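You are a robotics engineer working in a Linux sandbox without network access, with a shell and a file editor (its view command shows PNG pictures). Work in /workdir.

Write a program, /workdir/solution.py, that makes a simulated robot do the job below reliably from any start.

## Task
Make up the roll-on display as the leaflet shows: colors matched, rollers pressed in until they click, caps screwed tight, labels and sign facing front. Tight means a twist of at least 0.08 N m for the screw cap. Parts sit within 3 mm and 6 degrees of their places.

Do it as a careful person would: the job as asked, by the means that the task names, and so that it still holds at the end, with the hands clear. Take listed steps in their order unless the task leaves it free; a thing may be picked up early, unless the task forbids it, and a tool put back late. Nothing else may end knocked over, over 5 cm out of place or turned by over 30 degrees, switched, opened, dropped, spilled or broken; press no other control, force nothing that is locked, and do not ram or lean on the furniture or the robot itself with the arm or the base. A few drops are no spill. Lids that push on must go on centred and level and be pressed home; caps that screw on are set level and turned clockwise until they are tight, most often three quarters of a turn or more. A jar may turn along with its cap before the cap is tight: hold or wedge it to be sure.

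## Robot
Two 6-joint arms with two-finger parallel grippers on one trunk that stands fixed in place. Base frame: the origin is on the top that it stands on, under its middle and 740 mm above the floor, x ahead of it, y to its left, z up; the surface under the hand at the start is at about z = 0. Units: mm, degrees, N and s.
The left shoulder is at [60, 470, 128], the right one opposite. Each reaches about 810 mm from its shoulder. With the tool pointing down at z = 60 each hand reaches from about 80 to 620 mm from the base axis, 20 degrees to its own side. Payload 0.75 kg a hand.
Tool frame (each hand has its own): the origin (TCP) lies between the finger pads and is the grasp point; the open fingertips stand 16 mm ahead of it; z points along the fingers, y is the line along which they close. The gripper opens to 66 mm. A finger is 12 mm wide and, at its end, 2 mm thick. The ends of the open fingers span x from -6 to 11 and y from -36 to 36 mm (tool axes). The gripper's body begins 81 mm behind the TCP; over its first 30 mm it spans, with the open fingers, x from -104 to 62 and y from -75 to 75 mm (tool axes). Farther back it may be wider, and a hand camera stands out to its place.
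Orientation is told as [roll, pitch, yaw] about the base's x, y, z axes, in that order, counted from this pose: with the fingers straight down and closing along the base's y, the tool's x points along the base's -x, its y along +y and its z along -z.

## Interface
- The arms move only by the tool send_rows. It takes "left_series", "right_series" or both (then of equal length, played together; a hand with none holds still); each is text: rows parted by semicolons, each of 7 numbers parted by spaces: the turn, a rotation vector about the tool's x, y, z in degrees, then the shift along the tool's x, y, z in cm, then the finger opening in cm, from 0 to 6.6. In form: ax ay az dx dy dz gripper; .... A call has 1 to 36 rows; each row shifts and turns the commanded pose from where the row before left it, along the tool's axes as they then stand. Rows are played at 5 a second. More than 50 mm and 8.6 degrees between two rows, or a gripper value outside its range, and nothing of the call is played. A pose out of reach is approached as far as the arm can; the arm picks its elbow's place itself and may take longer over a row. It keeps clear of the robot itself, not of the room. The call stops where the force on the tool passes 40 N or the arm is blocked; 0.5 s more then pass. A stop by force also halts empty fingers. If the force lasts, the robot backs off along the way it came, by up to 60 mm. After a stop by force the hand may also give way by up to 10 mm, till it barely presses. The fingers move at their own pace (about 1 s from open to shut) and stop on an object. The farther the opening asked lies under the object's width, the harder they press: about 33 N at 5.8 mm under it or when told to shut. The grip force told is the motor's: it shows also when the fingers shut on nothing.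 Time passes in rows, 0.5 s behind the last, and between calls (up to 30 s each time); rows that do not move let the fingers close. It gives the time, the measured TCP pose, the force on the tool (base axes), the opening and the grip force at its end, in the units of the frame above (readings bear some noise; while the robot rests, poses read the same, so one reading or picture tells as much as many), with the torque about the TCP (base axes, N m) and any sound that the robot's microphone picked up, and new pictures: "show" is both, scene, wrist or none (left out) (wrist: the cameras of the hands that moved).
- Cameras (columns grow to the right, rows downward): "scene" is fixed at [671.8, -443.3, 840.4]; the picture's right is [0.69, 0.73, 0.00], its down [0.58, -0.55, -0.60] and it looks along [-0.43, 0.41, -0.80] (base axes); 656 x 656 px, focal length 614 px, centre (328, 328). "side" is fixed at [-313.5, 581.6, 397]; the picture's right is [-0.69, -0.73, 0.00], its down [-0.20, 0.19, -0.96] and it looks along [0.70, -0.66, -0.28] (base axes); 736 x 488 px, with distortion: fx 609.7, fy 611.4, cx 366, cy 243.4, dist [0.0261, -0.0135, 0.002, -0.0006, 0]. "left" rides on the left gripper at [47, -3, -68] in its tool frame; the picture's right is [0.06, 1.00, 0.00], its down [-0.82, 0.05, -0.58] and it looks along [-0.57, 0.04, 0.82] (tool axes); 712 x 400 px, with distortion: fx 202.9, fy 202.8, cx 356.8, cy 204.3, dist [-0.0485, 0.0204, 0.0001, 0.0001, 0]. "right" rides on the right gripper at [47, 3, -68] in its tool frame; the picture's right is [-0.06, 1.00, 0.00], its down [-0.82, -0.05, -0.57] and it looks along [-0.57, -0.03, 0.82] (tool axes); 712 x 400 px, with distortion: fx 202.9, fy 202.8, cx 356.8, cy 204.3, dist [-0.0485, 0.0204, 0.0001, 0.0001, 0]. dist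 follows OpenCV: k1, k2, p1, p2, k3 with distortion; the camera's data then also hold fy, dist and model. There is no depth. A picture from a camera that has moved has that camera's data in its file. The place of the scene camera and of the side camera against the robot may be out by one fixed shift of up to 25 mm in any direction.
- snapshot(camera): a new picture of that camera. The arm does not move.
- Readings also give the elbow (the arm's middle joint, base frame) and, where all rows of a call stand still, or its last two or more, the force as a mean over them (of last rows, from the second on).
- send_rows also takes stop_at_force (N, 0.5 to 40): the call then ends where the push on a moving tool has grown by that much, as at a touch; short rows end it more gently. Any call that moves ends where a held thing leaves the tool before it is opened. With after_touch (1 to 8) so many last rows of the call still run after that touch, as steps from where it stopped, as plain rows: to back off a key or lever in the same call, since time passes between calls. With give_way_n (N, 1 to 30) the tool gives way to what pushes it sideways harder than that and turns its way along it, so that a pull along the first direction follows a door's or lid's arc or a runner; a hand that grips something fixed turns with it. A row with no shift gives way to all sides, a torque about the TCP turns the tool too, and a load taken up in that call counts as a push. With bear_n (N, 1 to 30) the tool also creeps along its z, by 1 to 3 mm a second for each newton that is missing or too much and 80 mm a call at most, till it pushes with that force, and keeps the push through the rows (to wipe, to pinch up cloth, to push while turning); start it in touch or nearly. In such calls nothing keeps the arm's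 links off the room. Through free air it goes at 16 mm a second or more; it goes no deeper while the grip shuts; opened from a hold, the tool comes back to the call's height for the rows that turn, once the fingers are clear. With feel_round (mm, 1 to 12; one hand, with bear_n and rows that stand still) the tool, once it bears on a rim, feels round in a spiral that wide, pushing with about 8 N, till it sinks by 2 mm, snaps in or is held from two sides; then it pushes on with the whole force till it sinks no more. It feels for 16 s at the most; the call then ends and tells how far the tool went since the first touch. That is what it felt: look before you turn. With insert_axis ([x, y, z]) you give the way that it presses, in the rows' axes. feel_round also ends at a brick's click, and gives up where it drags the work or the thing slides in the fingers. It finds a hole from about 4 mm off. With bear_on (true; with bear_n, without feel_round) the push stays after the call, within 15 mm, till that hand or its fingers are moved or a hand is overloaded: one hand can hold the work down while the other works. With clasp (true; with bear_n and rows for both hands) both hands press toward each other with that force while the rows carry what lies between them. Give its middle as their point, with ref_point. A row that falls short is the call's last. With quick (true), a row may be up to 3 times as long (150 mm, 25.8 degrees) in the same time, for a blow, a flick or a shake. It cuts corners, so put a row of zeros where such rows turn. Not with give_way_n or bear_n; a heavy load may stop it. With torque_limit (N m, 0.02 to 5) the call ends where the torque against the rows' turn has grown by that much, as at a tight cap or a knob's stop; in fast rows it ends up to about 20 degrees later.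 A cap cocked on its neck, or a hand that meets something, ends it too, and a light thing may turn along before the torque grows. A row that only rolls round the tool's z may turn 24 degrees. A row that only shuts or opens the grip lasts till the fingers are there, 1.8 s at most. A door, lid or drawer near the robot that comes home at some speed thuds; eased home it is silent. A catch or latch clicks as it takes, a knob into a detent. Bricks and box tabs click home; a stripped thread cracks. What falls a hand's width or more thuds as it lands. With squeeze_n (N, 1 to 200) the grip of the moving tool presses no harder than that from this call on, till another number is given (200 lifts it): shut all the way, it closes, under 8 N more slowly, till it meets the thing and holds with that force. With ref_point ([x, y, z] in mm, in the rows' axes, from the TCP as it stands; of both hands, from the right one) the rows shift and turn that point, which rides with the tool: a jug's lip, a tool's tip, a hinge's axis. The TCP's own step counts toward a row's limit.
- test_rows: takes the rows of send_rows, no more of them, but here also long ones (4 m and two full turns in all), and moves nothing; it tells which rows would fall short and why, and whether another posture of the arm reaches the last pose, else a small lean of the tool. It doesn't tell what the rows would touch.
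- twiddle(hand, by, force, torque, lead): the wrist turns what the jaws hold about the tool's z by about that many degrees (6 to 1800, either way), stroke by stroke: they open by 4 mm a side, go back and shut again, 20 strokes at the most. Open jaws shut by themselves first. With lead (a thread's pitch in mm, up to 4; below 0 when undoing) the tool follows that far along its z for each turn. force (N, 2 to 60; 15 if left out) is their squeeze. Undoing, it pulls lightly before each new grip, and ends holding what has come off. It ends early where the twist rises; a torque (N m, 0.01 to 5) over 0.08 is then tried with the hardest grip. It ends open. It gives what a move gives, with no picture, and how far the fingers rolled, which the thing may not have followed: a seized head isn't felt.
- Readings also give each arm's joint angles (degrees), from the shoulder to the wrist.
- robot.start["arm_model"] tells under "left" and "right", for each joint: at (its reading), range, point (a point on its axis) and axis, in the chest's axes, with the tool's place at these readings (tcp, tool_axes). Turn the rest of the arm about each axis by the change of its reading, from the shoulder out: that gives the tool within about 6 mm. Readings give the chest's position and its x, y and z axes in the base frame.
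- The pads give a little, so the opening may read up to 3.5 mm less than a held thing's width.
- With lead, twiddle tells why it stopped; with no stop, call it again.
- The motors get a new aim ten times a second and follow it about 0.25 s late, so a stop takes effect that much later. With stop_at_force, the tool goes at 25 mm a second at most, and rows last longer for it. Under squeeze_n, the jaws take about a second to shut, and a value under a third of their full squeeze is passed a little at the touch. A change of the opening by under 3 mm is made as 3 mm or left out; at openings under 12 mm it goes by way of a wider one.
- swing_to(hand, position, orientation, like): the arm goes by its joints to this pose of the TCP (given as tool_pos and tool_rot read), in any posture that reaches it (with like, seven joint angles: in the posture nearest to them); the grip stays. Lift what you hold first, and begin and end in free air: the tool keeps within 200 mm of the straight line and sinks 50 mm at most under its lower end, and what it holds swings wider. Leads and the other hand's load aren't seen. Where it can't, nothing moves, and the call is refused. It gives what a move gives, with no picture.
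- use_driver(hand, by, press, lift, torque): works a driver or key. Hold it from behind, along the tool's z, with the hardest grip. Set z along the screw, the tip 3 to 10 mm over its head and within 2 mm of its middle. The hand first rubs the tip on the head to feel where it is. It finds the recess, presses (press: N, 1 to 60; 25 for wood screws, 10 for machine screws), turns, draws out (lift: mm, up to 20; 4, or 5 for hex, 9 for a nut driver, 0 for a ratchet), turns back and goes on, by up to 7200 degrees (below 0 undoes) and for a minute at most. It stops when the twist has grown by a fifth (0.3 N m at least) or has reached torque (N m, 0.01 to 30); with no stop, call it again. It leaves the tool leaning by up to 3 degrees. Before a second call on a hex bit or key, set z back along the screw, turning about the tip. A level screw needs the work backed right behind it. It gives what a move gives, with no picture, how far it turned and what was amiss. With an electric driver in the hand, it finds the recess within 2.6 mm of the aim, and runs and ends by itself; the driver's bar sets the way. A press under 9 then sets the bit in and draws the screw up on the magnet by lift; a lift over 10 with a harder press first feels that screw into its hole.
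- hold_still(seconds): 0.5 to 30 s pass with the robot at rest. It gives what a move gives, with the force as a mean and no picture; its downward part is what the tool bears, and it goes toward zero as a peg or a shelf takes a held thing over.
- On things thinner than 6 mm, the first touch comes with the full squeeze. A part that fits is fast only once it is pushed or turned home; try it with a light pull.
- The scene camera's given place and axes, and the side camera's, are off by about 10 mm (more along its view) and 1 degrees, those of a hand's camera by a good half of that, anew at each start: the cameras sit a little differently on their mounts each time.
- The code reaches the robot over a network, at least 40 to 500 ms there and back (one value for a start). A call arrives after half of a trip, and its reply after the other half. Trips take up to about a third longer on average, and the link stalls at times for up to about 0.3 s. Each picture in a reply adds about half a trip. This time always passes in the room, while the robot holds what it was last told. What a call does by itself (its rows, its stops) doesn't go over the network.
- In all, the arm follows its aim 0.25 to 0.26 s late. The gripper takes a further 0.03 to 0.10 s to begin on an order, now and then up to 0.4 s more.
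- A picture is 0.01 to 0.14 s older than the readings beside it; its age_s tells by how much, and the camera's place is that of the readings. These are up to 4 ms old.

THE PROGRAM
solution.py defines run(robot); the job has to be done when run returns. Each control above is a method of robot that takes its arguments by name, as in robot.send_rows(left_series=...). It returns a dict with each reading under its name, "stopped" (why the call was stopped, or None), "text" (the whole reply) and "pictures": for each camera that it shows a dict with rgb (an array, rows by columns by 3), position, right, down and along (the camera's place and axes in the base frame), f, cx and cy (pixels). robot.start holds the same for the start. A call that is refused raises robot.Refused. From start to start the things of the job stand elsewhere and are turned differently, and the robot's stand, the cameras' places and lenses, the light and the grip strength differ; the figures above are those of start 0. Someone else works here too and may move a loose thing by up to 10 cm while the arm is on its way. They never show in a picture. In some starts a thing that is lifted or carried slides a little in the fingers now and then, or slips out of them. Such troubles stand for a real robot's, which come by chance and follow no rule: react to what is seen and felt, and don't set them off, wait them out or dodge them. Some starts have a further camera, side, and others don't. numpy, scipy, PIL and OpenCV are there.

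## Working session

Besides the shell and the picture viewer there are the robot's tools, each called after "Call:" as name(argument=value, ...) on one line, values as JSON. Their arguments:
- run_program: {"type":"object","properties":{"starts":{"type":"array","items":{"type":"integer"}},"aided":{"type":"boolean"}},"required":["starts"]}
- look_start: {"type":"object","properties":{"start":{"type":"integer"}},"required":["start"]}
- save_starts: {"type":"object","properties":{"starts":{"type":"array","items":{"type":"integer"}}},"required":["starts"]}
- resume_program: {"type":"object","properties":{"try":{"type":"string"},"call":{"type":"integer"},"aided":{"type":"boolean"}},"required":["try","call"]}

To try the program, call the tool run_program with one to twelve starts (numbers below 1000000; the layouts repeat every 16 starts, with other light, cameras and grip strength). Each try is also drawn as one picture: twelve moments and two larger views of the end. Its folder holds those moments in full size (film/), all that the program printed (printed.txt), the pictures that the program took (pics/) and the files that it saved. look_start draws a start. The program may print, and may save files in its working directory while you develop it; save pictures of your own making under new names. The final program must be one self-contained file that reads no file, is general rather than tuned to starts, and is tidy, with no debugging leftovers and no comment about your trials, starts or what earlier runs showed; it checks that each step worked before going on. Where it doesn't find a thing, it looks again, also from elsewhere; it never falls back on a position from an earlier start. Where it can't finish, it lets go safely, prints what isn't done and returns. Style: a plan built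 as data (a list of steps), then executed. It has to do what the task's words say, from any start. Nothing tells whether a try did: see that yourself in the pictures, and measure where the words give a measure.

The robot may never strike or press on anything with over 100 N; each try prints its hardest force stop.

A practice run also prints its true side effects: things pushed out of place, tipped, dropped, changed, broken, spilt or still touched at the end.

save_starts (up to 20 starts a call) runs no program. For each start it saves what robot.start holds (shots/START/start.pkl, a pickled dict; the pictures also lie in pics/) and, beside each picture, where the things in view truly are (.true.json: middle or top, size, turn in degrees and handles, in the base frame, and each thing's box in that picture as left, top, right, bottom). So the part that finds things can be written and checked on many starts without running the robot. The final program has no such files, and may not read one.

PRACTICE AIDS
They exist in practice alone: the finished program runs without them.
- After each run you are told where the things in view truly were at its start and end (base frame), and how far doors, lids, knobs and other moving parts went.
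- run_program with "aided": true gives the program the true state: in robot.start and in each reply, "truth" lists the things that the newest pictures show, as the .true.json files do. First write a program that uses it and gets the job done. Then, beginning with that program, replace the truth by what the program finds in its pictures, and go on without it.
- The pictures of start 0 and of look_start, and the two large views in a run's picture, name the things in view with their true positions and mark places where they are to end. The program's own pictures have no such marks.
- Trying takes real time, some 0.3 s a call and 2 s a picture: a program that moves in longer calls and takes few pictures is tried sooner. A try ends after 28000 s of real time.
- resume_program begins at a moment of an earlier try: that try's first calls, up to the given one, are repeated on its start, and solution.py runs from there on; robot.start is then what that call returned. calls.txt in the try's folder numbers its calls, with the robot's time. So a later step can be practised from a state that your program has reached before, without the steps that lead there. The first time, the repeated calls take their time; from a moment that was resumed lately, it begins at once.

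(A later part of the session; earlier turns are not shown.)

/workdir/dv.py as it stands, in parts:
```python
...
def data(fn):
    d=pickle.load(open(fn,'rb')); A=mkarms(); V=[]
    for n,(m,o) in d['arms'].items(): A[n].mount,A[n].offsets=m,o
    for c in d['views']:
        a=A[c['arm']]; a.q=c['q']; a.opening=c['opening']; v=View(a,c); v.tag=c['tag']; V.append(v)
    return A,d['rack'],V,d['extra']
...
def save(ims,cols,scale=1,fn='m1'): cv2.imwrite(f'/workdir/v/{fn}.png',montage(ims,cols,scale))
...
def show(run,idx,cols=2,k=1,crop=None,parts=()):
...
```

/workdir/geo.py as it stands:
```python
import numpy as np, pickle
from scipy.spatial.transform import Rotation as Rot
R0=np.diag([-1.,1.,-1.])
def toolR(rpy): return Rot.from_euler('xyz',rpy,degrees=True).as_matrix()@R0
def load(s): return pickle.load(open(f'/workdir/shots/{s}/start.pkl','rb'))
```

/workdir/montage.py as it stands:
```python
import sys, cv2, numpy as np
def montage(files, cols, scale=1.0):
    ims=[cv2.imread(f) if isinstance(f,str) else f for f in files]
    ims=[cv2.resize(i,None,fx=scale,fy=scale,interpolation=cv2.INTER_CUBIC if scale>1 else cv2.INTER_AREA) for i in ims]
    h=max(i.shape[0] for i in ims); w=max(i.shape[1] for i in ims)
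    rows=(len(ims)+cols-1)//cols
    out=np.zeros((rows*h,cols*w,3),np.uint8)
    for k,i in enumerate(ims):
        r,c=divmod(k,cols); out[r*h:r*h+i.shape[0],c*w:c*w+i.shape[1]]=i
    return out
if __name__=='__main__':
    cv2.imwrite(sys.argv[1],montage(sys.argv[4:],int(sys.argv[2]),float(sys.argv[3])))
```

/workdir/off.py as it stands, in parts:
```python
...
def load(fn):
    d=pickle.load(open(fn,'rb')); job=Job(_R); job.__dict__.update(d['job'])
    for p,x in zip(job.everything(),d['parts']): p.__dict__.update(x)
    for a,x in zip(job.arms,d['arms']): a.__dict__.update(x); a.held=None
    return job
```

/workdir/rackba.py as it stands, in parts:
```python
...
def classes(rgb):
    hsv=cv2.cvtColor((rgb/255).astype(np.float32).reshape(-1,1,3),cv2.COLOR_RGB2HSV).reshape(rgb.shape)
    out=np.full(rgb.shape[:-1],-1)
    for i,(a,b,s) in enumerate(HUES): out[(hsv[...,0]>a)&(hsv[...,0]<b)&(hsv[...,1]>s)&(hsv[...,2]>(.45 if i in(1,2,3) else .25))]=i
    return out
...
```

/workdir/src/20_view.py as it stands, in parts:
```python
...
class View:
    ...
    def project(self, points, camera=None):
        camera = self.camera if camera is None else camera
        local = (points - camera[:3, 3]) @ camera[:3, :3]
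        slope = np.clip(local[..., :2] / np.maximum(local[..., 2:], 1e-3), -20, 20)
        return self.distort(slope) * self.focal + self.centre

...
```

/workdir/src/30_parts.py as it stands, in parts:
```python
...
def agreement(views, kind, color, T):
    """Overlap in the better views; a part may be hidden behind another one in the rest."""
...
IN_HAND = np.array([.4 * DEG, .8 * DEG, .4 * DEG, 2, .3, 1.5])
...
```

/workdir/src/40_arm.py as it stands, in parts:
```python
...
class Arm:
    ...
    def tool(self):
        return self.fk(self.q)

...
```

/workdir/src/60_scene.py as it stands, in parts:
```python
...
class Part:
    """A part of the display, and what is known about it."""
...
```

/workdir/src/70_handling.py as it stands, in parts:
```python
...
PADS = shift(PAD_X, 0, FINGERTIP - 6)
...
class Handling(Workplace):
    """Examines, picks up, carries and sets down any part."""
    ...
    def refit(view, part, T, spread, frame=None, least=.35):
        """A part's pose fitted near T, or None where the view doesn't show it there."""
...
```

```bash
cd /workdir && cat src/80_job.py exp/head.py exp/e4.py exp/res.py exp/g.py o.sh dv.py build.py ed.py
```

```text
# ---------------------------------------------------------------------------- the job

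PRESS_FORCES = (24, 30)
TWIST_SQUEEZE, TIGHT = 24, .2  # N, and the N m to which a cap is twisted
TWIST_GRIP = tool_pose((0, 0, SHAPES['cap'].height + FINGERTIP - 17))


class Job(Handling):
    """The steps of the job. Each one checks its result, and may be tried again after a Trouble."""

    def pocket(self, color, rack=None):
        return (self.rack if rack is None else rack) @ shift(0, POCKET_Y[color], POCKET_FLOOR)

    @staticmethod
    def hide_load(view, arm):
        for T, half, _ in arm.held.blocks(arm.tool @ arm.grasp):
            view.hide(apply(T, np.array(list(itertools.product((1, -1), repeat=3))) * (half + .5)))

    def rack_in(self, view, point):
        """The rack's pose as a view shows it near a point."""
        seen, count = fit_pose([view], lambda view, T, reach: measure_rack(view, inv(T) @ view.camera, reach + 1),
                               self.rack, pose(place=point), IN_RACK * [1, 1, .6, .8, .8, .7], (4, 2, 1))
        note('  rack', count, apply(seen @ inv(self.rack), point) - point) #D
        return seen if count > 18 else self.rack

    def neck_offset(self, view, color):
        """How far off its known place a view shows the neck of a bottle."""
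        def measure(view, T, reach):
            points, *pixels = measure_outline(view, 'plug', color, T @ shift(z=SEATS['plug']), reach)
            return joined(measure_outline(view, 'bottle', color, T, reach),
                          measure_silhouette(view, PLUGGED_NECK if plugged else NECK, T, reach),
                          *[(points + Z * SEATS['plug'], *pixels)] * plugged)

        T, plugged = self.parts['bottle', color].pose, self.parts['plug', color].seated
        seen, count = fit_pose([view], measure, T, T @ shift(z=76), IN_RACK, (4, 2, 1.2, 1))
        note('  neck', count, apply(seen, Z * 76) - apply(T, Z * 76)) #D
        return (apply(seen, Z * 76) - apply(T, Z * 76)) * (count > 15)

    def sink(self, arm, target, rim, inside, lead_in):
        """Lower the held part past a rim till it is inside (heights over the target); gives its aim.

        Where it rests on the rim, it is lifted and tried a little to one side.
        """
        for offset in np.array([0 * X, X, -X, Y, -Y, X + Y, -X - Y, X - Y, Y - X]) * lead_in:
            aim = pose(place=offset @ target[:3, :3].T) @ target
            self.steer(arm, shift(z=rim + 4) @ aim)
            for height in np.linspace(rim, inside - 3.5, int((rim - inside) / 4) + 3):
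                arm.move(shift(z=height) @ aim @ inv(arm.grasp), 6)
                reached = (arm.tool @ arm.grasp)[2, 3] - target[2, 3]
                note('  sink', round(height, 1), (arm.tool @ arm.grasp)[:3, 3] - target[:3, 3], arm.force) #D
                if reached - height > 5:
                    break
            if reached < inside:
                return aim
            rim = min(rim, reached + 1)
            arm.move(shift(z=rim + 5) @ aim @ inv(arm.grasp), 6)
        raise Trouble(f'the {arm.held.name} does not go into its place')

    # ------------------------------------------------------------------------ bottles

    def stand_bottle(self, color):
        bottle, rim = self.parts['bottle', color], RACK_TOP - POCKET_FLOOR
        arm = self.fetch(bottle, self.pocket(color)).arm
        self.carry(arm, self.pocket(color), rim + 32)
        self.steer(arm, shift(z=rim + 14) @ self.pocket(color), 3, 4)
        view = self.look(arm)
        self.check_grasp(arm, view)
        self.hide_load(view, arm)
        target = self.pocket(color, self.rack_in(view, self.pocket(color)[:3, 3] + Z * rim))
        self.sink(arm, target, rim, rim - 4, 2.0)
        arm.move(shift(z=5) @ target @ inv(arm.grasp), 8)
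        self.touch_down(arm, target, 0, 7)
        self.let_go(arm, self.pocket(color))
        self.check_bottle(color)

    def check_bottle(self, color):
        """See from the front that a bottle stands in its pocket and shows its logo."""
        bottle, front = self.parts['bottle', color], self.rack[:3, :3] @ unit(np.array([-1, 0, .9]))
        view = self.look_at(bottle.middle + Z * 10, lambda d: 6 * angle_between(d, front), [bottle])
        seen = self.refit(view, bottle, bottle.pose, IN_RACK * [10, 10, 10, 1, 1, 2])
        off = None if seen is None else log6(inv(self.pocket(color, self.rack_in(view, bottle.middle))) @ seen)
        note('check bottle', None if off is None else (off[:3] / DEG, off[3:], logo_shares([(view, seen)], color))) #D
        if off is None or norm(off[3:]) > 4.5 or norm(off[:3]) > 6 * DEG:
            bottle.missed = True
            raise Trouble(f'the {bottle.name} does not stand in its pocket')
        if not logo_shares([(view, seen)], color)[0] > .3:
            bottle.views = [view]
            raise Trouble(f'the {bottle.name} does not face front')
        bottle.seated = True

    # ------------------------------------------------------------------------ plugs and caps

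    def put_on(self, part, liking, rim, inside, lead_in):
        """Set a plug or a cap loosely on its bottle."""
        leg = self.fetch(part, self.seat(part), liking)
        arm, target = leg.arm, leg.target
        self.carry(arm, target, max(rim + 14, 40))
        eye = ((target @ inv(arm.grasp) @ arm.mount)[:3, 3] - target[:3, 3]) * [1, 1, 0]
        aside = max(62 - norm(eye), 0)
        for place in (unit(eye) * aside + Z * (rim + 7 + aside / 2), Z * (rim + 7)):
            q = arm.ik(pose(place=place) @ target @ inv(arm.grasp), arm.q)
            if not np.isnan(q).any() and arm_clearance(arm, q, arm.opening, self.obstacles(arm)) > 3:
                break
        self.steer(arm, pose(place=place) @ target, 2.5, 2.5)
        view = self.look(arm)
        self.check_grasp(arm, view)
        self.hide_load(view, arm)
        target = pose(place=self.neck_offset(view, part.color)) @ target
        aim = self.sink(arm, target, rim, inside, lead_in)
        height = self.touch_down(arm, aim, inside - 4, 3)
        note('put on', part.name, round(height, 1)) #D
        self.let_go(arm, self.seat(part) @ shift(z=4 if part.kind == 'cap' else 2))

    def fit_plug(self, color):
        """Set a roller plug in its bottle's neck, take it again from above, and press till it clicks."""
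        plug, grips = self.parts['plug', color], GRIPS['plug']
        if plug.missed or not self.on_bottle(plug):
            self.put_on(plug, np.where(grips.tilts < 0, 1.5, 0), 9, 5.5, 1.8)
        things, steep = self.obstacles(without=[plug]), np.abs(grips.tilts[:, None])
        costs = [self.hold_costs(arm, plug, plug.pose, things) + np.where(steep > 30, np.inf, steep / 5) for arm in self.arms]
        leg = min((self.best_leg(arm, plug, plug.pose, cost, plug.pose, cost) for arm, cost in zip(self.arms, costs)),
                  key=lambda leg: leg.cost)
        if not np.isfinite(leg.cost):
            raise Trouble(f'the {plug.name} cannot be pressed from above')
        arm, width = leg.arm, grips.widths[leg.number]
        plug.failed_at.append(leg.source @ leg.grip)
        self.close_in(arm, plug, leg.source, leg.grip, width)
        arm.fingers(0)
        top, clicked = arm.tool[2, 3], False
        for force in PRESS_FORCES * int(abs(arm.opening - width + 1) < 3.5):
            arm.send(np.zeros((14, 6)), bear_n=force, insert_axis=(-arm.tool[2, :3]).tolist())
            note('press', grips.tilts[leg.number], force, round(arm.tool[2, 3] - top, 1), arm.force, arm.heard) #D
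            arm.aim, clicked = None, 'snap' in arm.heard or 'click' in arm.heard
            if clicked:
                break
        arm.follow([arm.q])
        self.withdraw(arm, plug, width)
        if not clicked:
            raise Trouble(f'the {plug.name} did not click')
        plug.pose, plug.seated = self.seat(plug), True

    def twisting_arm(self, cap):
        """The arm that can roll its hand right round a cap with the least lean."""
        def cost(arm):
            T = arm.leaned(cap.pose @ TWIST_GRIP, 6)
            q = joint_angles(arm.shoulder, T) - arm.offsets + np.outer(np.arange(24) * 15 * DEG, np.arange(6) == 5)
            if np.isnan(q).any() or arm_clearance(arm, q, 38, self.obstacles(without=[cap])).min() < 0:
                return np.inf
            return angle_between(T[:3, 2], -Z) + norm(cap.middle - arm.shoulder) / 1e5

        arm = min(self.arms, key=cost)
        if not np.isfinite(cost(arm)):
            raise Trouble(f'the {cap.name} cannot be turned from above')
        return arm

    def twist(self, arm):
        """Turn what the fingers hold clockwise as far as the wrist goes; tells if it came tight."""
        def roll(degrees, count, **options):
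            arm.send(np.tile(np.r_[0, 0, degrees * DEG, 0, 0, 0], (count, 1)), **options)
            arm.aim = None
            return arm.torque @ -arm.tool[:3, 2]

        while arm.q[5] < 135 * DEG:
            torque = roll(8, min(int((150 - arm.q[5] / DEG) / 8), 36), bear_n=4, torque_limit=.15)
            note('twist', round(arm.q[5] / DEG), round(torque, 2), round(arm.tool[2, 3], 1), arm.opening, arm.force) #D
            if abs(arm.opening - 26) > 3.5:
                raise Trouble('the cap is not between the fingers')
            if arm.reply['stopped']:
                torques = [0.0]
                while len(torques) < 9 and max(torques) < TIGHT:
                    torques.append(roll(2.2, 1))
                note('  tighten', np.round(np.array(torques) * 100)) #D
                if max(torques) >= TIGHT or sorted(torques)[-3] > .7 * TIGHT:
                    return True
        return False

    def screw_cap(self, color):
        """Set a cap on its bottle, take it again from above, and screw it tight."""
        cap = self.parts['cap', color]
        if cap.missed or not self.on_bottle(cap):
            self.put_on(cap, np.abs(GRIPS['cap'].tilts) / 60, 30, 8, 1.8)
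        arm, tight = self.twisting_arm(cap), False
        q = joint_angles(arm.shoulder, arm.leaned(cap.pose @ TWIST_GRIP, 6)) - arm.offsets
        grip = TWIST_GRIP @ spin(Z, -155 * DEG - q[5])
        start = arm.leaned(self.close_in(arm, cap, cap.pose, grip, 27, 32) @ grip, 6)
        for _ in range(4):
            arm.fingers(0, TWIST_SQUEEZE)
            tight = self.twist(arm)
            if tight:
                break
            arm.fingers(39)
            arm.follow([np.r_[arm.q[:5], -155 * DEG]])
            arm.settle(start, 1.2, 2.5, PADS[:3, 3], 3)
        self.withdraw(arm, cap, 27)
        if not tight:
            raise Trouble(f'the {cap.name} did not come tight')
        cap.pose, cap.seated = self.seat(cap), True


def attempt(job, action, *arguments, tries=6):
    for _ in range(tries):
        try:
            return action(job, *arguments)
        except Trouble as trouble:
            note('TROUBLE', trouble) #D
            for _ in range(3):
                try:
                    job.recover()
                    break
                except Trouble as again:
                    note('TROUBLE in recovery', again) #D
    raise Trouble('too many tries')
import sys, pickle, time, copy, traceback, os
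np.set_printoptions(precision=1,suppress=True,linewidth=200)
OUT=open('out.txt','w'); LOG=open('log.txt','w'); T0=time.time()
def P(*a): print(*a,file=OUT,flush=True)
note=P
class Count:
    def __init__(s,robot,n=0): s.r=robot; s.start=robot.start; s.Refused=robot.Refused; s.n=n
    def __getattr__(s,name):
        def call(**k):
            s.n+=1; r=getattr(s.r,name)(**k)
            extra={x:r[x] for x in r if x not in s.start and x not in ('stopped','text','pictures','truth') and 'mean force' not in x and 'joints allow' not in x and r[x]}
            s.last=r
            if 'click' in r['text'] or 'thud' in r['text']: P('   TEXT',[l for l in r['text'].splitlines() if 'click' in l or 'thud' in l])
            if extra or r['stopped']: P('   !',s.n,name,extra,r['stopped'])
            h=k.get('hand') or ('left' if 'left_series' in k else 'right')
            print(s.n,name,h,r['time'],'rows',k.get(h+'_series','').count(';')+1,r[h+'_tool_pos'],r[h+'_tool_rot'],'F',r[h+'_force'],'o',r[h+'_opening'],r[h+'_finger_force'],file=LOG,flush=True)
            return r
        return call
def vdict(v): return dict(arm=v.arm.name,q=v.q,opening=v.opening,rgb=v.rgb,f=v.focal[0],fy=v.focal[1],cx=v.centre[0]+.5,cy=v.centre[1]+.5,dist=v.distortion,tag=getattr(v,'tag',None),held=getattr(v,'held',None))
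VIEWS=[]; _look=Arm.look
def look2(a):
    v=_look(a); v.tag=a.robot.n; v.held=a.held and (a.held.kind,a.held.color,a.grasp); VIEWS.append(vdict(v)); P('   pic',len(VIEWS)-1,'call',a.robot.n); return v
Arm.look=look2
def dump(job):
    pickle.dump(dict(rack=job.rack,arms={a.name:(a.mount,a.offsets) for a in job.arms},views=VIEWS,extra={k:p.pose for k,p in job.parts.items()}),open('data.pkl','wb'))
def save_state(job,tag):
    d=dict(n=job.robot.n,job={k:v for k,v in job.__dict__.items() if k not in('robot','arms','parts','sign')},
      arms=[{k:v for k,v in a.__dict__.items() if k not in('robot','reply','held')}|dict(held=a.held and a.held.name) for a in job.arms],
      parts=[{k:v for k,v in p.__dict__.items() if k!='views'} for p in job.everything()])
    pickle.dump(d,open(f'state_{job.robot.n}.pkl','wb')); P('=====',tag,'call',job.robot.n,'wall',round(time.time()-T0))
def load_state(robot,fn):
    d=pickle.load(open(fn,'rb')); job=Job(Count(robot,d['n'])); job.__dict__.update(d['job'])
    for p,x in zip(job.everything(),d['parts']): p.__dict__.update(x)
    for a,x in zip(job.arms,d['arms']):
        a.__dict__.update(x); a.held=next((p for p in job.everything() if p.name==x['held']),None); a.read(robot.start)
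    return job
def near_truth(job,p,kind):
    t=job.robot.last.get('truth') or []
    t=t['things'] if isinstance(t,dict) else t
    t=[x for x in t if kind in x['name']]
    return min(t,key=lambda x:norm(np.subtract(x['centre'],p))) if t else None
def tr(job,kind,T):
    m=middle_of(kind,T) if kind in SHAPES else apply(T,Z*70); t=near_truth(job,m,kind)
    if t: P('   TRUE',kind,'est',m,'true',t['centre'],'tilt',t.get('tilt'),'yaw',t.get('yaw'))
def run(robot):
    job=Job(Count(robot))
    try:
        job.set_up(); save_state(job,'setup')
        for name,f in (('bottle',Job.stand_bottle),('plug',Job.fit_plug),('cap',Job.screw_cap)):
            for c in range(6):
                try: attempt(job,f,c,tries=3)
                except Trouble as t: P('FAILED',name,c)
                save_state(job,f'{name}{c}')
    except Exception: P(traceback.format_exc())
    dump(job)
def run(robot):
    job=load_state(robot,STATE)
    try: go(job)
    except Exception: P(traceback.format_exc())
    dump(job)
STATE='/workdir/runs/019_start0/state_397.pkl'
def go(job):
    job.parts['bottle',5].seated=False; job.parts['bottle',5].missed=True
    attempt(job,Job.stand_bottle,5,tries=3); save_state(job,'bottle5')
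    for c in (1,0,5):
        attempt(job,Job.fit_plug,c,tries=2); save_state(job,f'plug{c}')
    for c in (1,5):
        attempt(job,Job.screw_cap,c,tries=2); save_state(job,f'cap{c}')
#!/bin/bash
# o.sh run [grep -v pattern]
d=$(ls -d /workdir/runs/$1* | tail -1)
grep -v "${2:- pic \|refit\|hover\| at \|shut}" $d/out.txt | sed 's/np.float64//g; s/array//g; s/np\.//g; s/  */ /g' | cut -c1-${3:-170}
import json,glob,pickle,os
from lib import *
from montage import montage
import geo
np.set_printoptions(precision=2,suppress=True,linewidth=200)
class _R: start=geo.load(0)
def mkarms(): return {n:Arm(_R,n) for n in('left','right')}
def pics(run,cal=None):
    A=mkarms(); out=[]
    for f in sorted(glob.glob(f'/workdir/runs/{run}/pics/*.json'),key=lambda f:int(os.path.basename(f).split('_')[0])):
        n=f.split('_')[-1][:-5]
        if n not in A: continue
        c=json.load(open(f)); c['rgb']=cv2.imread(f[:-5]+'.png')[...,::-1]; a=A[n]
        u,_,v=np.linalg.svd(np.stack([c['right'],c['down'],c['along']],1))
        a.q=joint_angles(a.shoulder,pose(u@v,c['position'])@inv(a.nominal_mount))
        if cal: p=np.array(cal[n],float); a.mount=a.nominal_mount@exp6(np.r_[p[:3]*DEG,p[3:6]]); a.offsets=p[6:]*DEG
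        v=View(a,c); v.tag=os.path.basename(f)[:-5]; out.append(v)
    return A,out
def data(fn):
    d=pickle.load(open(fn,'rb')); A=mkarms(); V=[]
    for n,(m,o) in d['arms'].items(): A[n].mount,A[n].offsets=m,o
    for c in d['views']:
        a=A[c['arm']]; a.q=c['q']; a.opening=c['opening']; v=View(a,c); v.tag=c['tag']; V.append(v)
    return A,d['rack'],V,d['extra']
def ortho(v,z,x0,x1,y0,y1,k,F=np.eye(4),grid=50):
    xs=np.arange(x1,x0,-1/k); ys=np.arange(y1,y0,-1/k)
    P=apply(F,np.stack([*np.meshgrid(xs,ys,indexing='ij'),np.full((len(xs),len(ys)),z)],-1))
    im=np.ascontiguousarray(cv2.remap(v.rgb,v.project(P).astype(np.float32),None,cv2.INTER_CUBIC)[...,::-1])
    if grid:
        for x in np.arange(np.ceil(x0/grid)*grid,x1,grid):
            r=int(round((x1-x)*k)); im[min(r,len(im)-1),::4]=(255,255,0); cv2.putText(im,f'{x:g}',(0,r),0,.35,(0,255,255))
        for y in np.arange(np.ceil(y0/grid)*grid,y1,grid):
            c=int(round((y1-y)*k)); im[::4,min(c,im.shape[1]-1)]=(255,255,0); cv2.putText(im,f'{y:g}',(c,10),0,.35,(0,255,255))
    return im
def save(ims,cols,scale=1,fn='m1'): cv2.imwrite(f'/workdir/v/{fn}.png',montage(ims,cols,scale))
CAL0=dict(left=[-.36,0,.14,.36,-.98,-.07,-.19,-.01,.3,1.09,-.73,.92],right=[-.2,-.13,-.1,1.92,-1.16,3.45,-.15,-.1,.2,.9,-1.17,1.75])
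DATA=['011_start9']+[f'012_start{s}' for s in (1,3,4,5,12,13,14)]
def truth(s):
    T={}
    for f in glob.glob(f'/workdir/shots/{s%16}/pics/*.true.json')+glob.glob(f'/workdir/shots/{s%16+16}/pics/*.true.json'):
        for t in json.load(open(f))['things']: T[(t['name'],round(t['centre'][0]/8),round(t['centre'][1]/8))]=t
    out=[]
    for t in T.values():
        if not any(o['name']==t['name'] and norm(np.subtract(o['centre'],t['centre']))<10 for o in out): out.append(t)
    return out
def draw(v,kind,T,im,col=(0,255,0),k=1):
    pts=SHAPES[kind].outline(apply(inv(T),v.eye))[0] if kind in SHAPES else box_outline(SIGN_BOX,apply(inv(T),v.eye))[0]
    for p in v.project(apply(T,pts)): cv2.circle(im,tuple(np.int32((p+.5)*k-.5)),0 if k<2 else 1,col,-1)
def show(run,idx,cols=2,k=1,crop=None,parts=()):
    A,rack,V,extra=data(f'runs/{run}/data.pkl'); d=pickle.load(open(f'runs/{run}/data.pkl','rb'))['views']; ims=[]
    for i in idx:
        v=V[i]; im=np.ascontiguousarray(cv2.resize(np.ascontiguousarray(v.rgb[...,::-1]),None,fx=k,fy=k,interpolation=cv2.INTER_CUBIC)); h=d[i].get('held')
        if h: draw(v,h[0],v.tool@h[2],im,k=k)
        for p in parts: draw(v,p[0],extra[p],im,(255,255,0),k)
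        if crop: im=im[int(crop[2]*k):int(crop[3]*k),int(crop[0]*k):int(crop[1]*k)].copy()
        cv2.putText(im,f'{i} c{v.tag} o{v.opening}',(3,14),0,.5,(0,255,255)); ims.append(im)
    save(ims,cols); return A,rack,V,extra
import sys,glob
src=''.join(open(f).read() for f in sorted(glob.glob('/workdir/src/*.py')))
open('/workdir/lib.py','w').write(src+'\n\ndef note(*a): print(*a)\n')
if len(sys.argv)==1: src=''.join(l for l in src.splitlines(True) if not l.rstrip().endswith('#D'))
for f in sys.argv[1:]: src+='\n\n'+open(f).read()
open('/workdir/solution.py','w').write(src.rstrip()+'\n')
def sub(p,a,b):
    p='/workdir/src/'+p if '/' not in p else p
    s=open(p).read(); assert s.count(a)>=1,(p,a); open(p,'w').write(s.replace(a,b,1))
def between(p,a,b,new):
    p='/workdir/src/'+p if '/' not in p else p
    s=open(p).read(); i=s.index(a); j=s.index(b,i) if b else len(s); open(p,'w').write(s[:i]+new+s[j:])
```

```bash
cd /workdir && ./o.sh 027 'refit\|hover\| at \|shut\|touch\|missed?' 190 | head -150; ls runs/027_start0 runs/027_start0/film
```

```text
 pic 0 call 399
 pic 1 call 401
find juniper bottle 0.72 (([282.1, -78. , 15. ]), True_)
 pic 2 call 404
locate juniper bottle [((0.75), ([283.1, -76.4, 14.8]), True_), ((0.75), ([282.4, -78.5, 14.8]), True_)]
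logo [ 0. nan nan 1.]
 pic 3 call 407
locate rose plug [((0.84), ([ 281.1, -175.7, 9.1]), True_), ((0.8), ([ 281.2, -170.4, 8.7]), True_)]
end 0.67
 pic 4 call 410
end 1.3
plan rose plug right relay 4.11 grip 1 tilts [-6, -6] [153.5 -0. 10.1]
 pic 5 call 414
 pic 6 call 417
 pic 7 call 422
 in hand [-0. 0.1 0. ] [-1.1 -0.1 0.7] 16.9
 pic 8 call 424
 silhouette 0
 SLID 0.61
 in hand [ 0.6 -15.3 1.2] [-4.1 -0.8 4.3] 16.6
 pic 9 call 436
locate juniper bottle [((0.77), ([283.1, -76.6, 14.6]), True_), ((0.77), ([282.4, -78.6, 14.7]), True_)]
logo [ 0. nan nan 1.]
 pic 10 call 438
locate rose plug [((0.86), ([135.3, 1.1, 9. ]), True_), ((0.85), ([135.2, 1. , 9. ]), True_)]
end 0.88
 pic 11 call 441
end 1.45
plan rose plug right relay 3.63 grip 0 tilts [-16, -16] [153.5 -0. 10.1]
 pic 12 call 444
 pic 13 call 446
 pic 14 call 451
 silhouette 15
 SLID 0.68
 in hand [ 0.5 -6.9 1.3] [-17.6 -1.1 35.3] 17.7
 pic 15 call 453
 in hand [0.5 0.2 0.4] [-0.7 -0.6 1.1] 17.7
 pic 16 call 465
locate juniper bottle [((0.78), ([282.1, -78.4, 14.9]), True_), ((0.78), ([282.1, -78.5, 14.8]), True_)]
logo [ 0. nan nan 1.]
 pic 17 call 467
locate rose plug []
 pic 18 call 470
 pic 19 call 473
find rose plug 0.84 (([164.6, 44.1, 9.5]), True_)
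 pic 20 call 475
locate rose plug [((0.88), ([164.9, 43.6, 8.9]), True_), ((0.87), ([164.9, 43.5, 8.9]), True_)]
end 1.83
plan rose plug left relay 3.67 grip 20 tilts [-4, -4] [126.5 0. 10.1]
 pic 21 call 478
 pic 22 call 481
 pic 23 call 486
 in hand [-0. 1.2 0.3] [-0.8 -0.1 1.1] 17.7
TROUBLE no clear way for the left arm
 pic 24 call 489
 in hand [0. 1.1 0.2] [-0.2 -0. 0.6] 17.7
 pic 25 call 501
locate juniper bottle [((0.73), ([281.9, -78.9, 14.5]), True_), ((0.73), ([282.6, -77. , 14.5]), True_)]
logo [0. nan nan 0.9]
 pic 26 call 503
locate rose plug [((0.86), ([165.2, 43.7, 9.1]), True_), ((0.86), ([165.3, 43.7, 9.1]), True_)]
end 0.85
 pic 27 call 505
end 1.59
plan rose plug left relay 3.66 grip 20 tilts [-4, -4] [126.5 0. 10.1]
 pic 28 call 508
 pic 29 call 510
 pic 30 call 515
 in hand [0. 0.8 0.1] [-0.2 0.1 0.5] 16.4
TROUBLE no clear way for the left arm
 pic 31 call 518
 in hand [0. 0.7 0.2] [-0.2 0. 0.7] 16.4
 pic 32 call 530
locate juniper bottle [((0.76), ([282. , -78.5, 14.7]), True_), ((0.76), ([282. , -78.5, 14.7]), True_)]
logo [0. 0.4 nan nan]
plan juniper bottle right relay 7.17 grip 4 tilts [-30, 60] [160. -40. 0.]
 pic 33 call 536
 pic 34 call 538
 pic 35 call 543
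 SLID 0.95
 in hand [-0.1 0.4 0. ] [-0.1 -0.1 -0.2] 29.1
 pic 36 call 545
 in hand [-0. -0.3 -0.1] [-0.2 -0. 0.2] 29.1
 pic 37 call 557
locate juniper bottle [((0.91), ([162.1, -41.3, 37.1]), False_), ((0.71), ([163.9, -45.5, 14.7]), True_)]
logo [ 0. nan nan nan]
 pic 38 call 560
logo [ 0. 0. 0. nan]
plan juniper bottle right direct 0.91 grip 0 tilts [0, 0] [ 352.4 -173.5 8. ]
 pic 39 call 565
 pic 40 call 567
 pic 41 call 573
 in hand [-0.1 -0.8 -0. ] [-0.7 -0.1 0.5] 29.1
 pic 42 call 575
 in hand [0. 0.4 0. ] [0.2 0.1 0.1] 29.1
 pic 43 call 577
 in hand [-0. 0.2 -0. ] [-0.1 -0.1 0.4] 29.1
 rack 15 [-0.2 -2.9 0.4]
 sink 22.0 [ 0.1 0.3 21. ] [1.7 0.6 0.4]
 sink 19.5 [-0.2 -0.3 19.3] [-1.4 -0.6 -0.2]
 sink 17.0 [-0.4 -0.2 16.2] [-0.1 -0.2 0.3]
 sink 14.5 [-0.1 0.1 14. ] [-2.6 -2.2 -0.9]
 pic 44 call 593
 rack 72 [-0.1 -0.1 -0.1]
check bottle (([-0. , -1.7, 1.1]), ([ 1.5, -0.1, -3.2]), ([ 0., nan, nan, nan]))
TROUBLE the juniper bottle does not face front
Traceback (most recent call last):
 File "solution.py", line 2157, in run
 try: go(job)
 ~~^^^^^
 File "solution.py", line 2165, in go
 attempt(job,Job.stand_bottle,5,tries=3); save_state(job,'bottle5')
 ~~~~~~~^^^^^^^^^^^^^^^^^^^^^^^^^^^^^^^^
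 File "solution.py", line 2106, in attempt
 raise Trouble('too many tries')
<run_path>.Trouble: too many tries

runs/027_start0:
calls.txt
data.pkl
film
film.png
log.txt
out.txt
pics
printed.txt
solution.py

runs/027_start0/film:
00_684s.png
01_722s.png
02_761s.png
03_761s.png
04_806s.png
05_850s.png
06_896s.png
07_944s.png
08_994s.png
09_994s.png
10_1048s.png
11_1090s.png
```

View /workdir/start0/pics/000_scene.png

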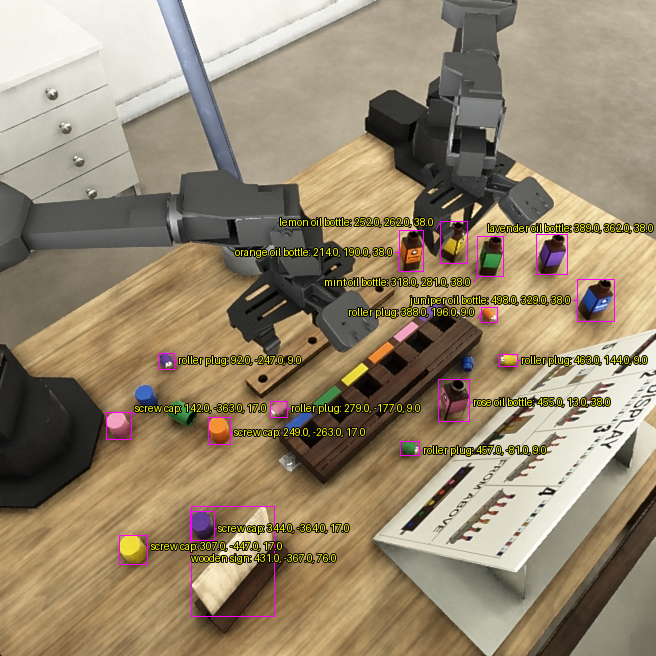

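```bash
cd /workdir && python3 build.py exp/head.py exp/e4.py && python3 -c "
from dv import *
show('027_start0',[7,8,13,14,15,44],cols=2,k=1.5,crop=(150,560,60,400))
"; grep -n '' runs/027_start0/log.txt | sed -n '20,66p' | cut -c1-150
```

```text
20:417 send_rows right 745.0 rows 1 [281.7, -178.3, 38.1] [0.3, 7.4, 90.3] F [1.7, 2.0, -0.9] o 29.9 0.0
21:418 send_rows right 746.0 rows 1 [280.6, -178.8, 31.1] [0.1, 7.2, 89.8] F [0.6, 0.6, 1.4] o 29.9 0.1
22:419 send_rows right 747.4 rows 3 [280.3, -179.4, 17.5] [0.2, 7.3, 90.0] F [0.4, 0.7, 1.4] o 29.9 0.0
23:420 send_rows right 748.5 rows 1 [280.6, -179.8, 16.8] [0.2, 7.4, 89.9] F [-0.6, -1.0, 2.0] o 16.9 32.8
24:421 send_rows right 751.0 rows 9 [281.7, -178.7, 60.9] [0.2, 7.4, 89.6] F [0.5, 0.9, -2.4] o 16.9 32.9
25:422 send_rows right 752.0 rows 1 [281.5, -178.5, 61.6] [0.2, 7.3, 89.6] F [0.8, 0.1, -1.7] o 16.9 32.8
26:423 send_rows right 756.2 rows 16 [139.4, -2.2, 60.9] [-0.8, 5.7, 2.2] F [-0.6, -3.5, 0.1] o 16.6 33.1
27:424 send_rows right 757.1 rows 1 [138.9, -1.9, 60.9] [-0.9, 5.6, 2.0] F [-0.4, -3.9, 0.2] o 16.6 32.8
28:425 send_rows right 759.6 rows 6 [139.2, -2.2, 32.0] [0.5, 20.8, 3.8] F [-1.9, -3.3, 0.5] o 16.6 33.5
29:426 send_rows right 760.7 rows 2 [138.7, -3.5, 24.8] [0.2, 21.0, 3.6] F [1.3, 0.3, 1.5] o 16.6 32.8
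30:427 send_rows right 761.7 rows 1 [138.9, -3.5, 22.1] [0.1, 21.0, 3.6] F [1.2, 0.9, 1.2] o 16.6 32.6
31:428 send_rows right 762.7 rows 1 [139.2, -3.4, 19.6] [0.1, 20.9, 3.6] F [-0.4, 1.0, 0.7] o 16.6 33.3
32:429 send_rows right 763.6 rows 1 [139.0, -3.4, 17.3] [0.1, 20.9, 3.6] F [1.2, 0.4, 4.0] o 16.6 32.2
33:430 send_rows right 764.6 rows 1 [138.9, -3.2, 17.2] [0.2, 21.0, 3.6] F [0.7, -1.8, 8.8] o 16.6 32.7
34:431 send_rows right 766.0 rows 1 [139.0, 0.9, 16.7] [1.6, 21.1, 4.1] F [2.2, 7.2, 7.8] o 36.7 0.0
35:432 send_rows right 768.3 rows 8 [138.6, -3.0, 37.3] [0.5, 20.8, 3.8] F [0.3, -0.3, -2.3] o 37.7 0.1
36:433 send_rows right 769.9 rows 4 [139.1, -3.2, 59.0] [0.1, 20.7, 3.4] F [0.3, -0.5, -2.6] o 37.7 0.1
37:434 send_rows right 774.9 rows 21 [296.8, -452.6, 270.3] [-1.0, 1.0, 2.1] F [2.4, 0.2, 1.5] o 37.7 0.1
38:435 send_rows left 779.7 rows 20 [253.0, -14.4, 139.6] [-1.5, -29.5, -57.8] F [-1.5, 3.8, -0.6] o 66.0 0.0
39:436 send_rows left 780.6 rows 1 [252.0, -16.1, 140.1] [-1.5, -29.7, -57.9] F [-1.6, 3.0, -0.1] o 66.0 0.0
40:437 send_rows left 787.7 rows 11 [152.9, 4.5, 153.7] [0.2, 4.8, 1.1] F [-0.8, 6.0, -2.3] o 66.0 0.1
41:438 send_rows left 788.6 rows 1 [152.6, 4.5, 153.9] [0.2, 4.8, 1.1] F [-1.7, 4.6, -1.2] o 66.0 0.0
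42:439 send_rows left 793.6 rows 20 [299.7, 447.2, 271.9] [-1.1, 0.8, 0.6] F [3.1, 0.1, 2.2] o 66.0 0.1
43:440 send_rows right 799.2 rows 24 [204.1, -21.7, 136.0] [0.1, -29.3, 162.5] F [-2.1, -3.8, -0.4] o 65.5 0.0
44:441 send_rows right 800.1 rows 1 [203.9, -21.1, 135.8] [0.0, -29.4, 162.6] F [-1.9, -4.0, -0.2] o 65.5 0.2
45:442 send_rows right 806.5 rows 23 [137.3, -3.6, 57.9] [-1.2, 15.8, 3.5] F [0.5, -0.7, 1.3] o 65.5 0.1
46:443 send_rows right 807.8 rows 1 [137.3, -3.4, 57.4] [-1.2, 15.7, 3.4] F [0.6, 0.2, 1.4] o 37.7 0.0
47:444 send_rows right 808.8 rows 1 [137.4, -3.2, 57.3] [-1.2, 15.7, 3.4] F [0.4, -0.1, 1.3] o 37.7 0.0
48:445 send_rows right 810.2 rows 3 [138.1, -2.7, 36.6] [-0.7, 15.6, 1.9] F [-0.4, 2.1, 1.9] o 37.7 0.1
49:446 send_rows right 811.3 rows 1 [137.9, -3.2, 35.5] [-0.7, 15.6, 1.8] F [0.8, 0.2, 1.7] o 37.7 0.2
50:447 send_rows right 812.3 rows 1 [137.2, -2.4, 31.0] [-0.9, 15.6, 2.0] F [-0.8, -3.8, 0.0] o 37.7 0.1
51:448 send_rows right 813.7 rows 3 [137.6, -2.9, 16.9] [-0.6, 15.8, 2.5] F [0.5, 1.1, 1.3] o 37.7 0.1
52:449 send_rows right 815.0 rows 1 [138.3, -3.1, 16.4] [-0.6, 16.0, 2.2] F [-0.6, -1.8, 5.1] o 17.7 33.1
53:450 send_rows right 817.5 rows 9 [137.4, -2.0, 59.6] [-0.8, 15.6, 2.2] F [-0.5, 0.9, -2.6] o 17.7 33.0
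54:451 send_rows right 818.5 rows 1 [137.5, -1.7, 59.9] [-0.7, 15.5, 2.2] F [-0.9, 0.8, -2.0] o 17.7 33.6
55:452 send_rows right 820.3 rows 3 [141.2, -3.6, 98.6] [0.5, 22.9, 3.6] F [-0.2, -0.7, -1.6] o 17.7 32.8
56:453 send_rows right 821.3 rows 1 [141.2, -3.0, 100.0] [0.6, 23.0, 3.7] F [0.2, 0.2, -2.1] o 17.7 33.3
57:454 send_rows right 823.4 rows 6 [141.9, -2.9, 65.1] [1.2, 22.6, 4.0] F [0.7, 1.1, 1.0] o 17.7 33.5
58:455 send_rows right 824.3 rows 1 [142.0, -2.8, 59.1] [1.2, 22.6, 4.0] F [-0.6, 1.2, 2.0] o 17.7 33.0
59:456 send_rows right 825.2 rows 1 [141.7, -3.3, 56.1] [0.9, 22.7, 3.9] F [-0.8, -2.0, 0.1] o 17.7 32.9
60:457 send_rows right 826.1 rows 1 [142.0, -2.7, 53.5] [1.1, 22.7, 4.4] F [0.6, 0.7, 2.0] o 17.7 33.1
61:458 send_rows right 827.3 rows 2 [141.6, -3.4, 50.2] [1.2, 22.7, 4.1] F [1.2, 2.8, 0.4] o 17.7 32.6
62:459 send_rows right 828.4 rows 2 [141.4, -3.6, 49.7] [1.1, 22.7, 4.1] F [-2.4, -3.7, 1.1] o 17.7 32.6
63:460 send_rows right 829.6 rows 1 [141.7, -2.8, 49.6] [1.2, 22.7, 4.1] F [-1.4, -3.6, 1.0] o 37.7 0.0
64:461 send_rows right 831.3 rows 5 [141.7, -3.2, 70.3] [0.9, 22.6, 3.9] F [0.3, -0.4, -1.9] o 37.7 0.0
65:462 send_rows right 832.8 rows 4 [141.7, -3.7, 92.7] [0.9, 22.7, 4.0] F [0.1, -0.9, -1.6] o 37.7 0.1
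66:463 send_rows right 837.6 rows 20 [296.5, -451.8, 271.1] [-0.7, 1.0, 1.8] F [2.4, 0.6, 0.3] o 37.7 0.0
```

View /workdir/v/m1.png

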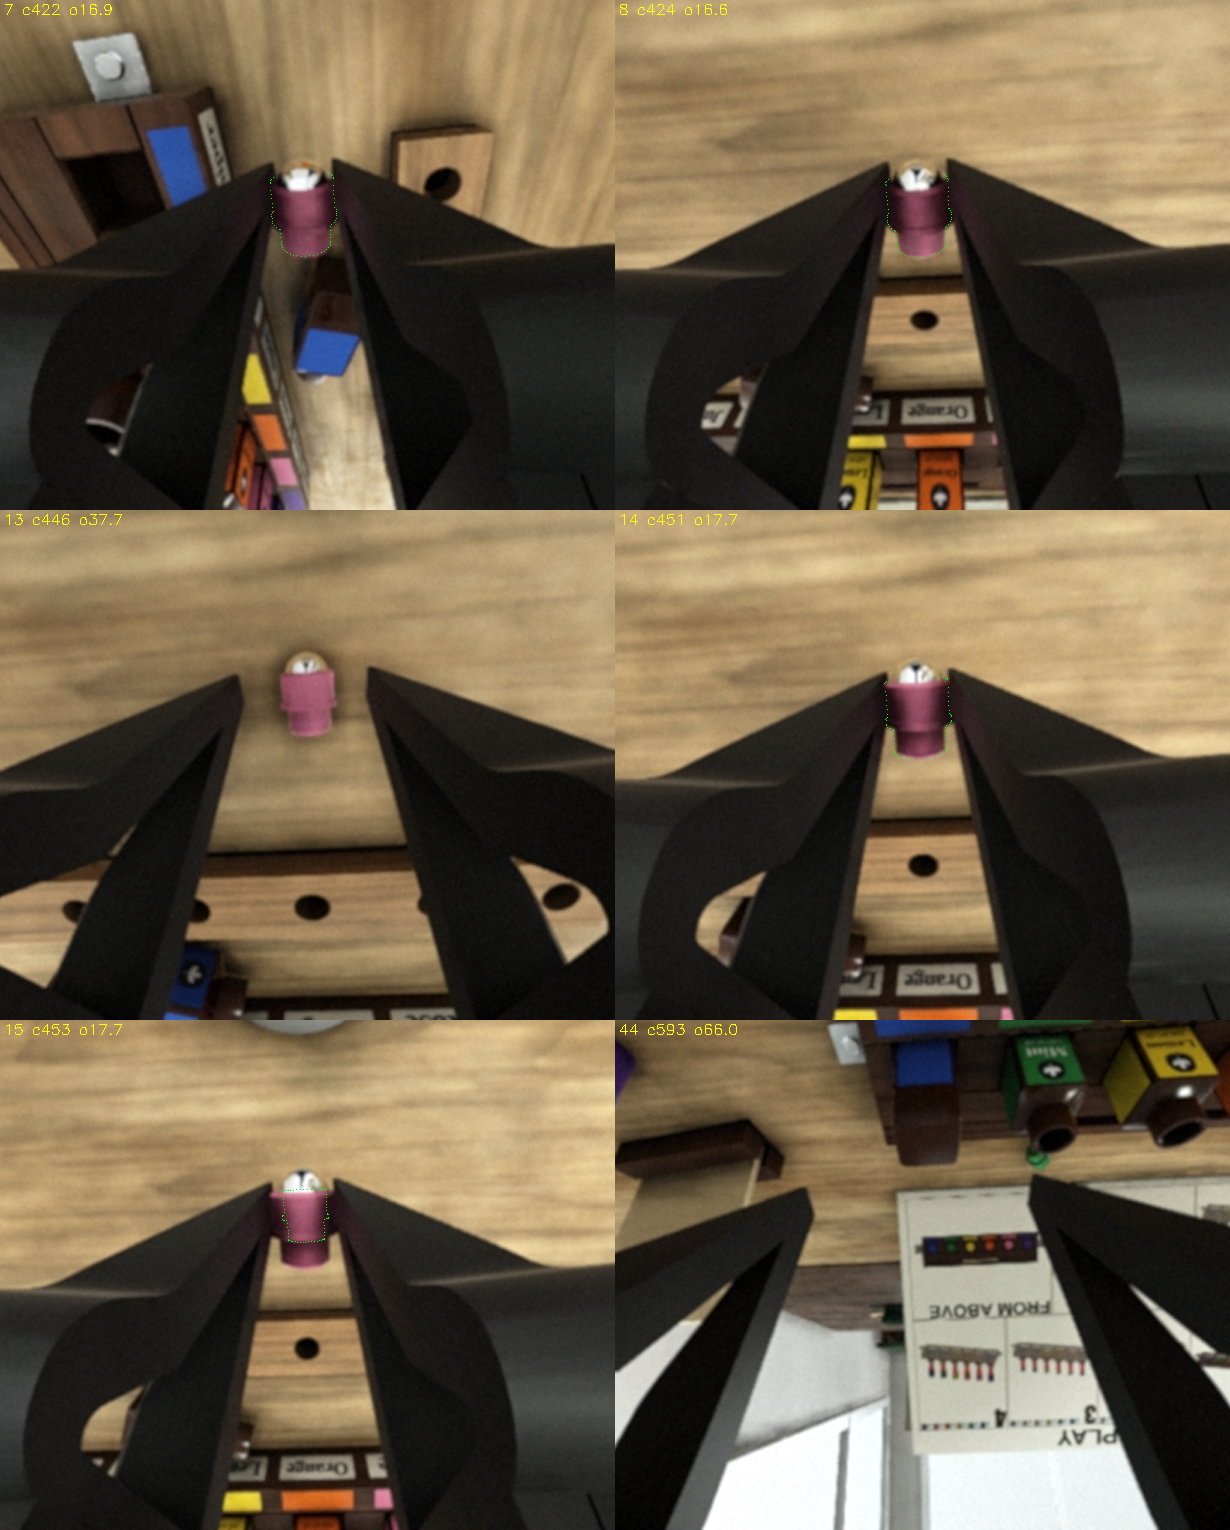

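```bash
cd /workdir && cat > t8.py <<'E'
from dv import *
import pickle
A,rack,V,extra=data('runs/027_start0/data.pkl'); d=pickle.load(open('runs/027_start0/data.pkl','rb'))['views']
pal=np.array([(200,60,160),(200,120,255),(0,140,255),(0,255,255),(0,200,0),(255,60,0),(0,0,0),(255,255,255),(60,60,60),(110,150,170)],np.uint8)
ims=[]
for i,(x0,y0) in ((8,(300,140)),(14,(300,140)),(2,None or (0,0)),(32,(0,0)),(0,(0,0)),(1,(0,0))):
    v=V[i]
    if i not in (8,14):
        x0,y0=np.int32(v.project(np.array([282,-78,15.]))-50)
    im=v.rgb[y0:y0+100,x0:x0+100,::-1]; c=pal[v.classes[y0:y0+100,x0:x0+100]]
    ims+= [cv2.resize(np.ascontiguousarray(im),None,fx=3,fy=3,interpolation=cv2.INTER_CUBIC),cv2.resize(c,None,fx=3,fy=3,interpolation=0)]
    if d[i]['held']:
        k,c,g=d[i]['held']; T=v.tool@g; print(i,agreement([v],k,c,T), Handling.refit(v,Part(k,c),T,IN_HAND,v.tool@PADS,.7) is None)
save(ims,4)
E
python3 t8.py
```

```text
  refit rose plug 8 0.67
8 0.6688957824597754 True
  refit rose plug 0 0.68
14 0.6848938749924017 True
```

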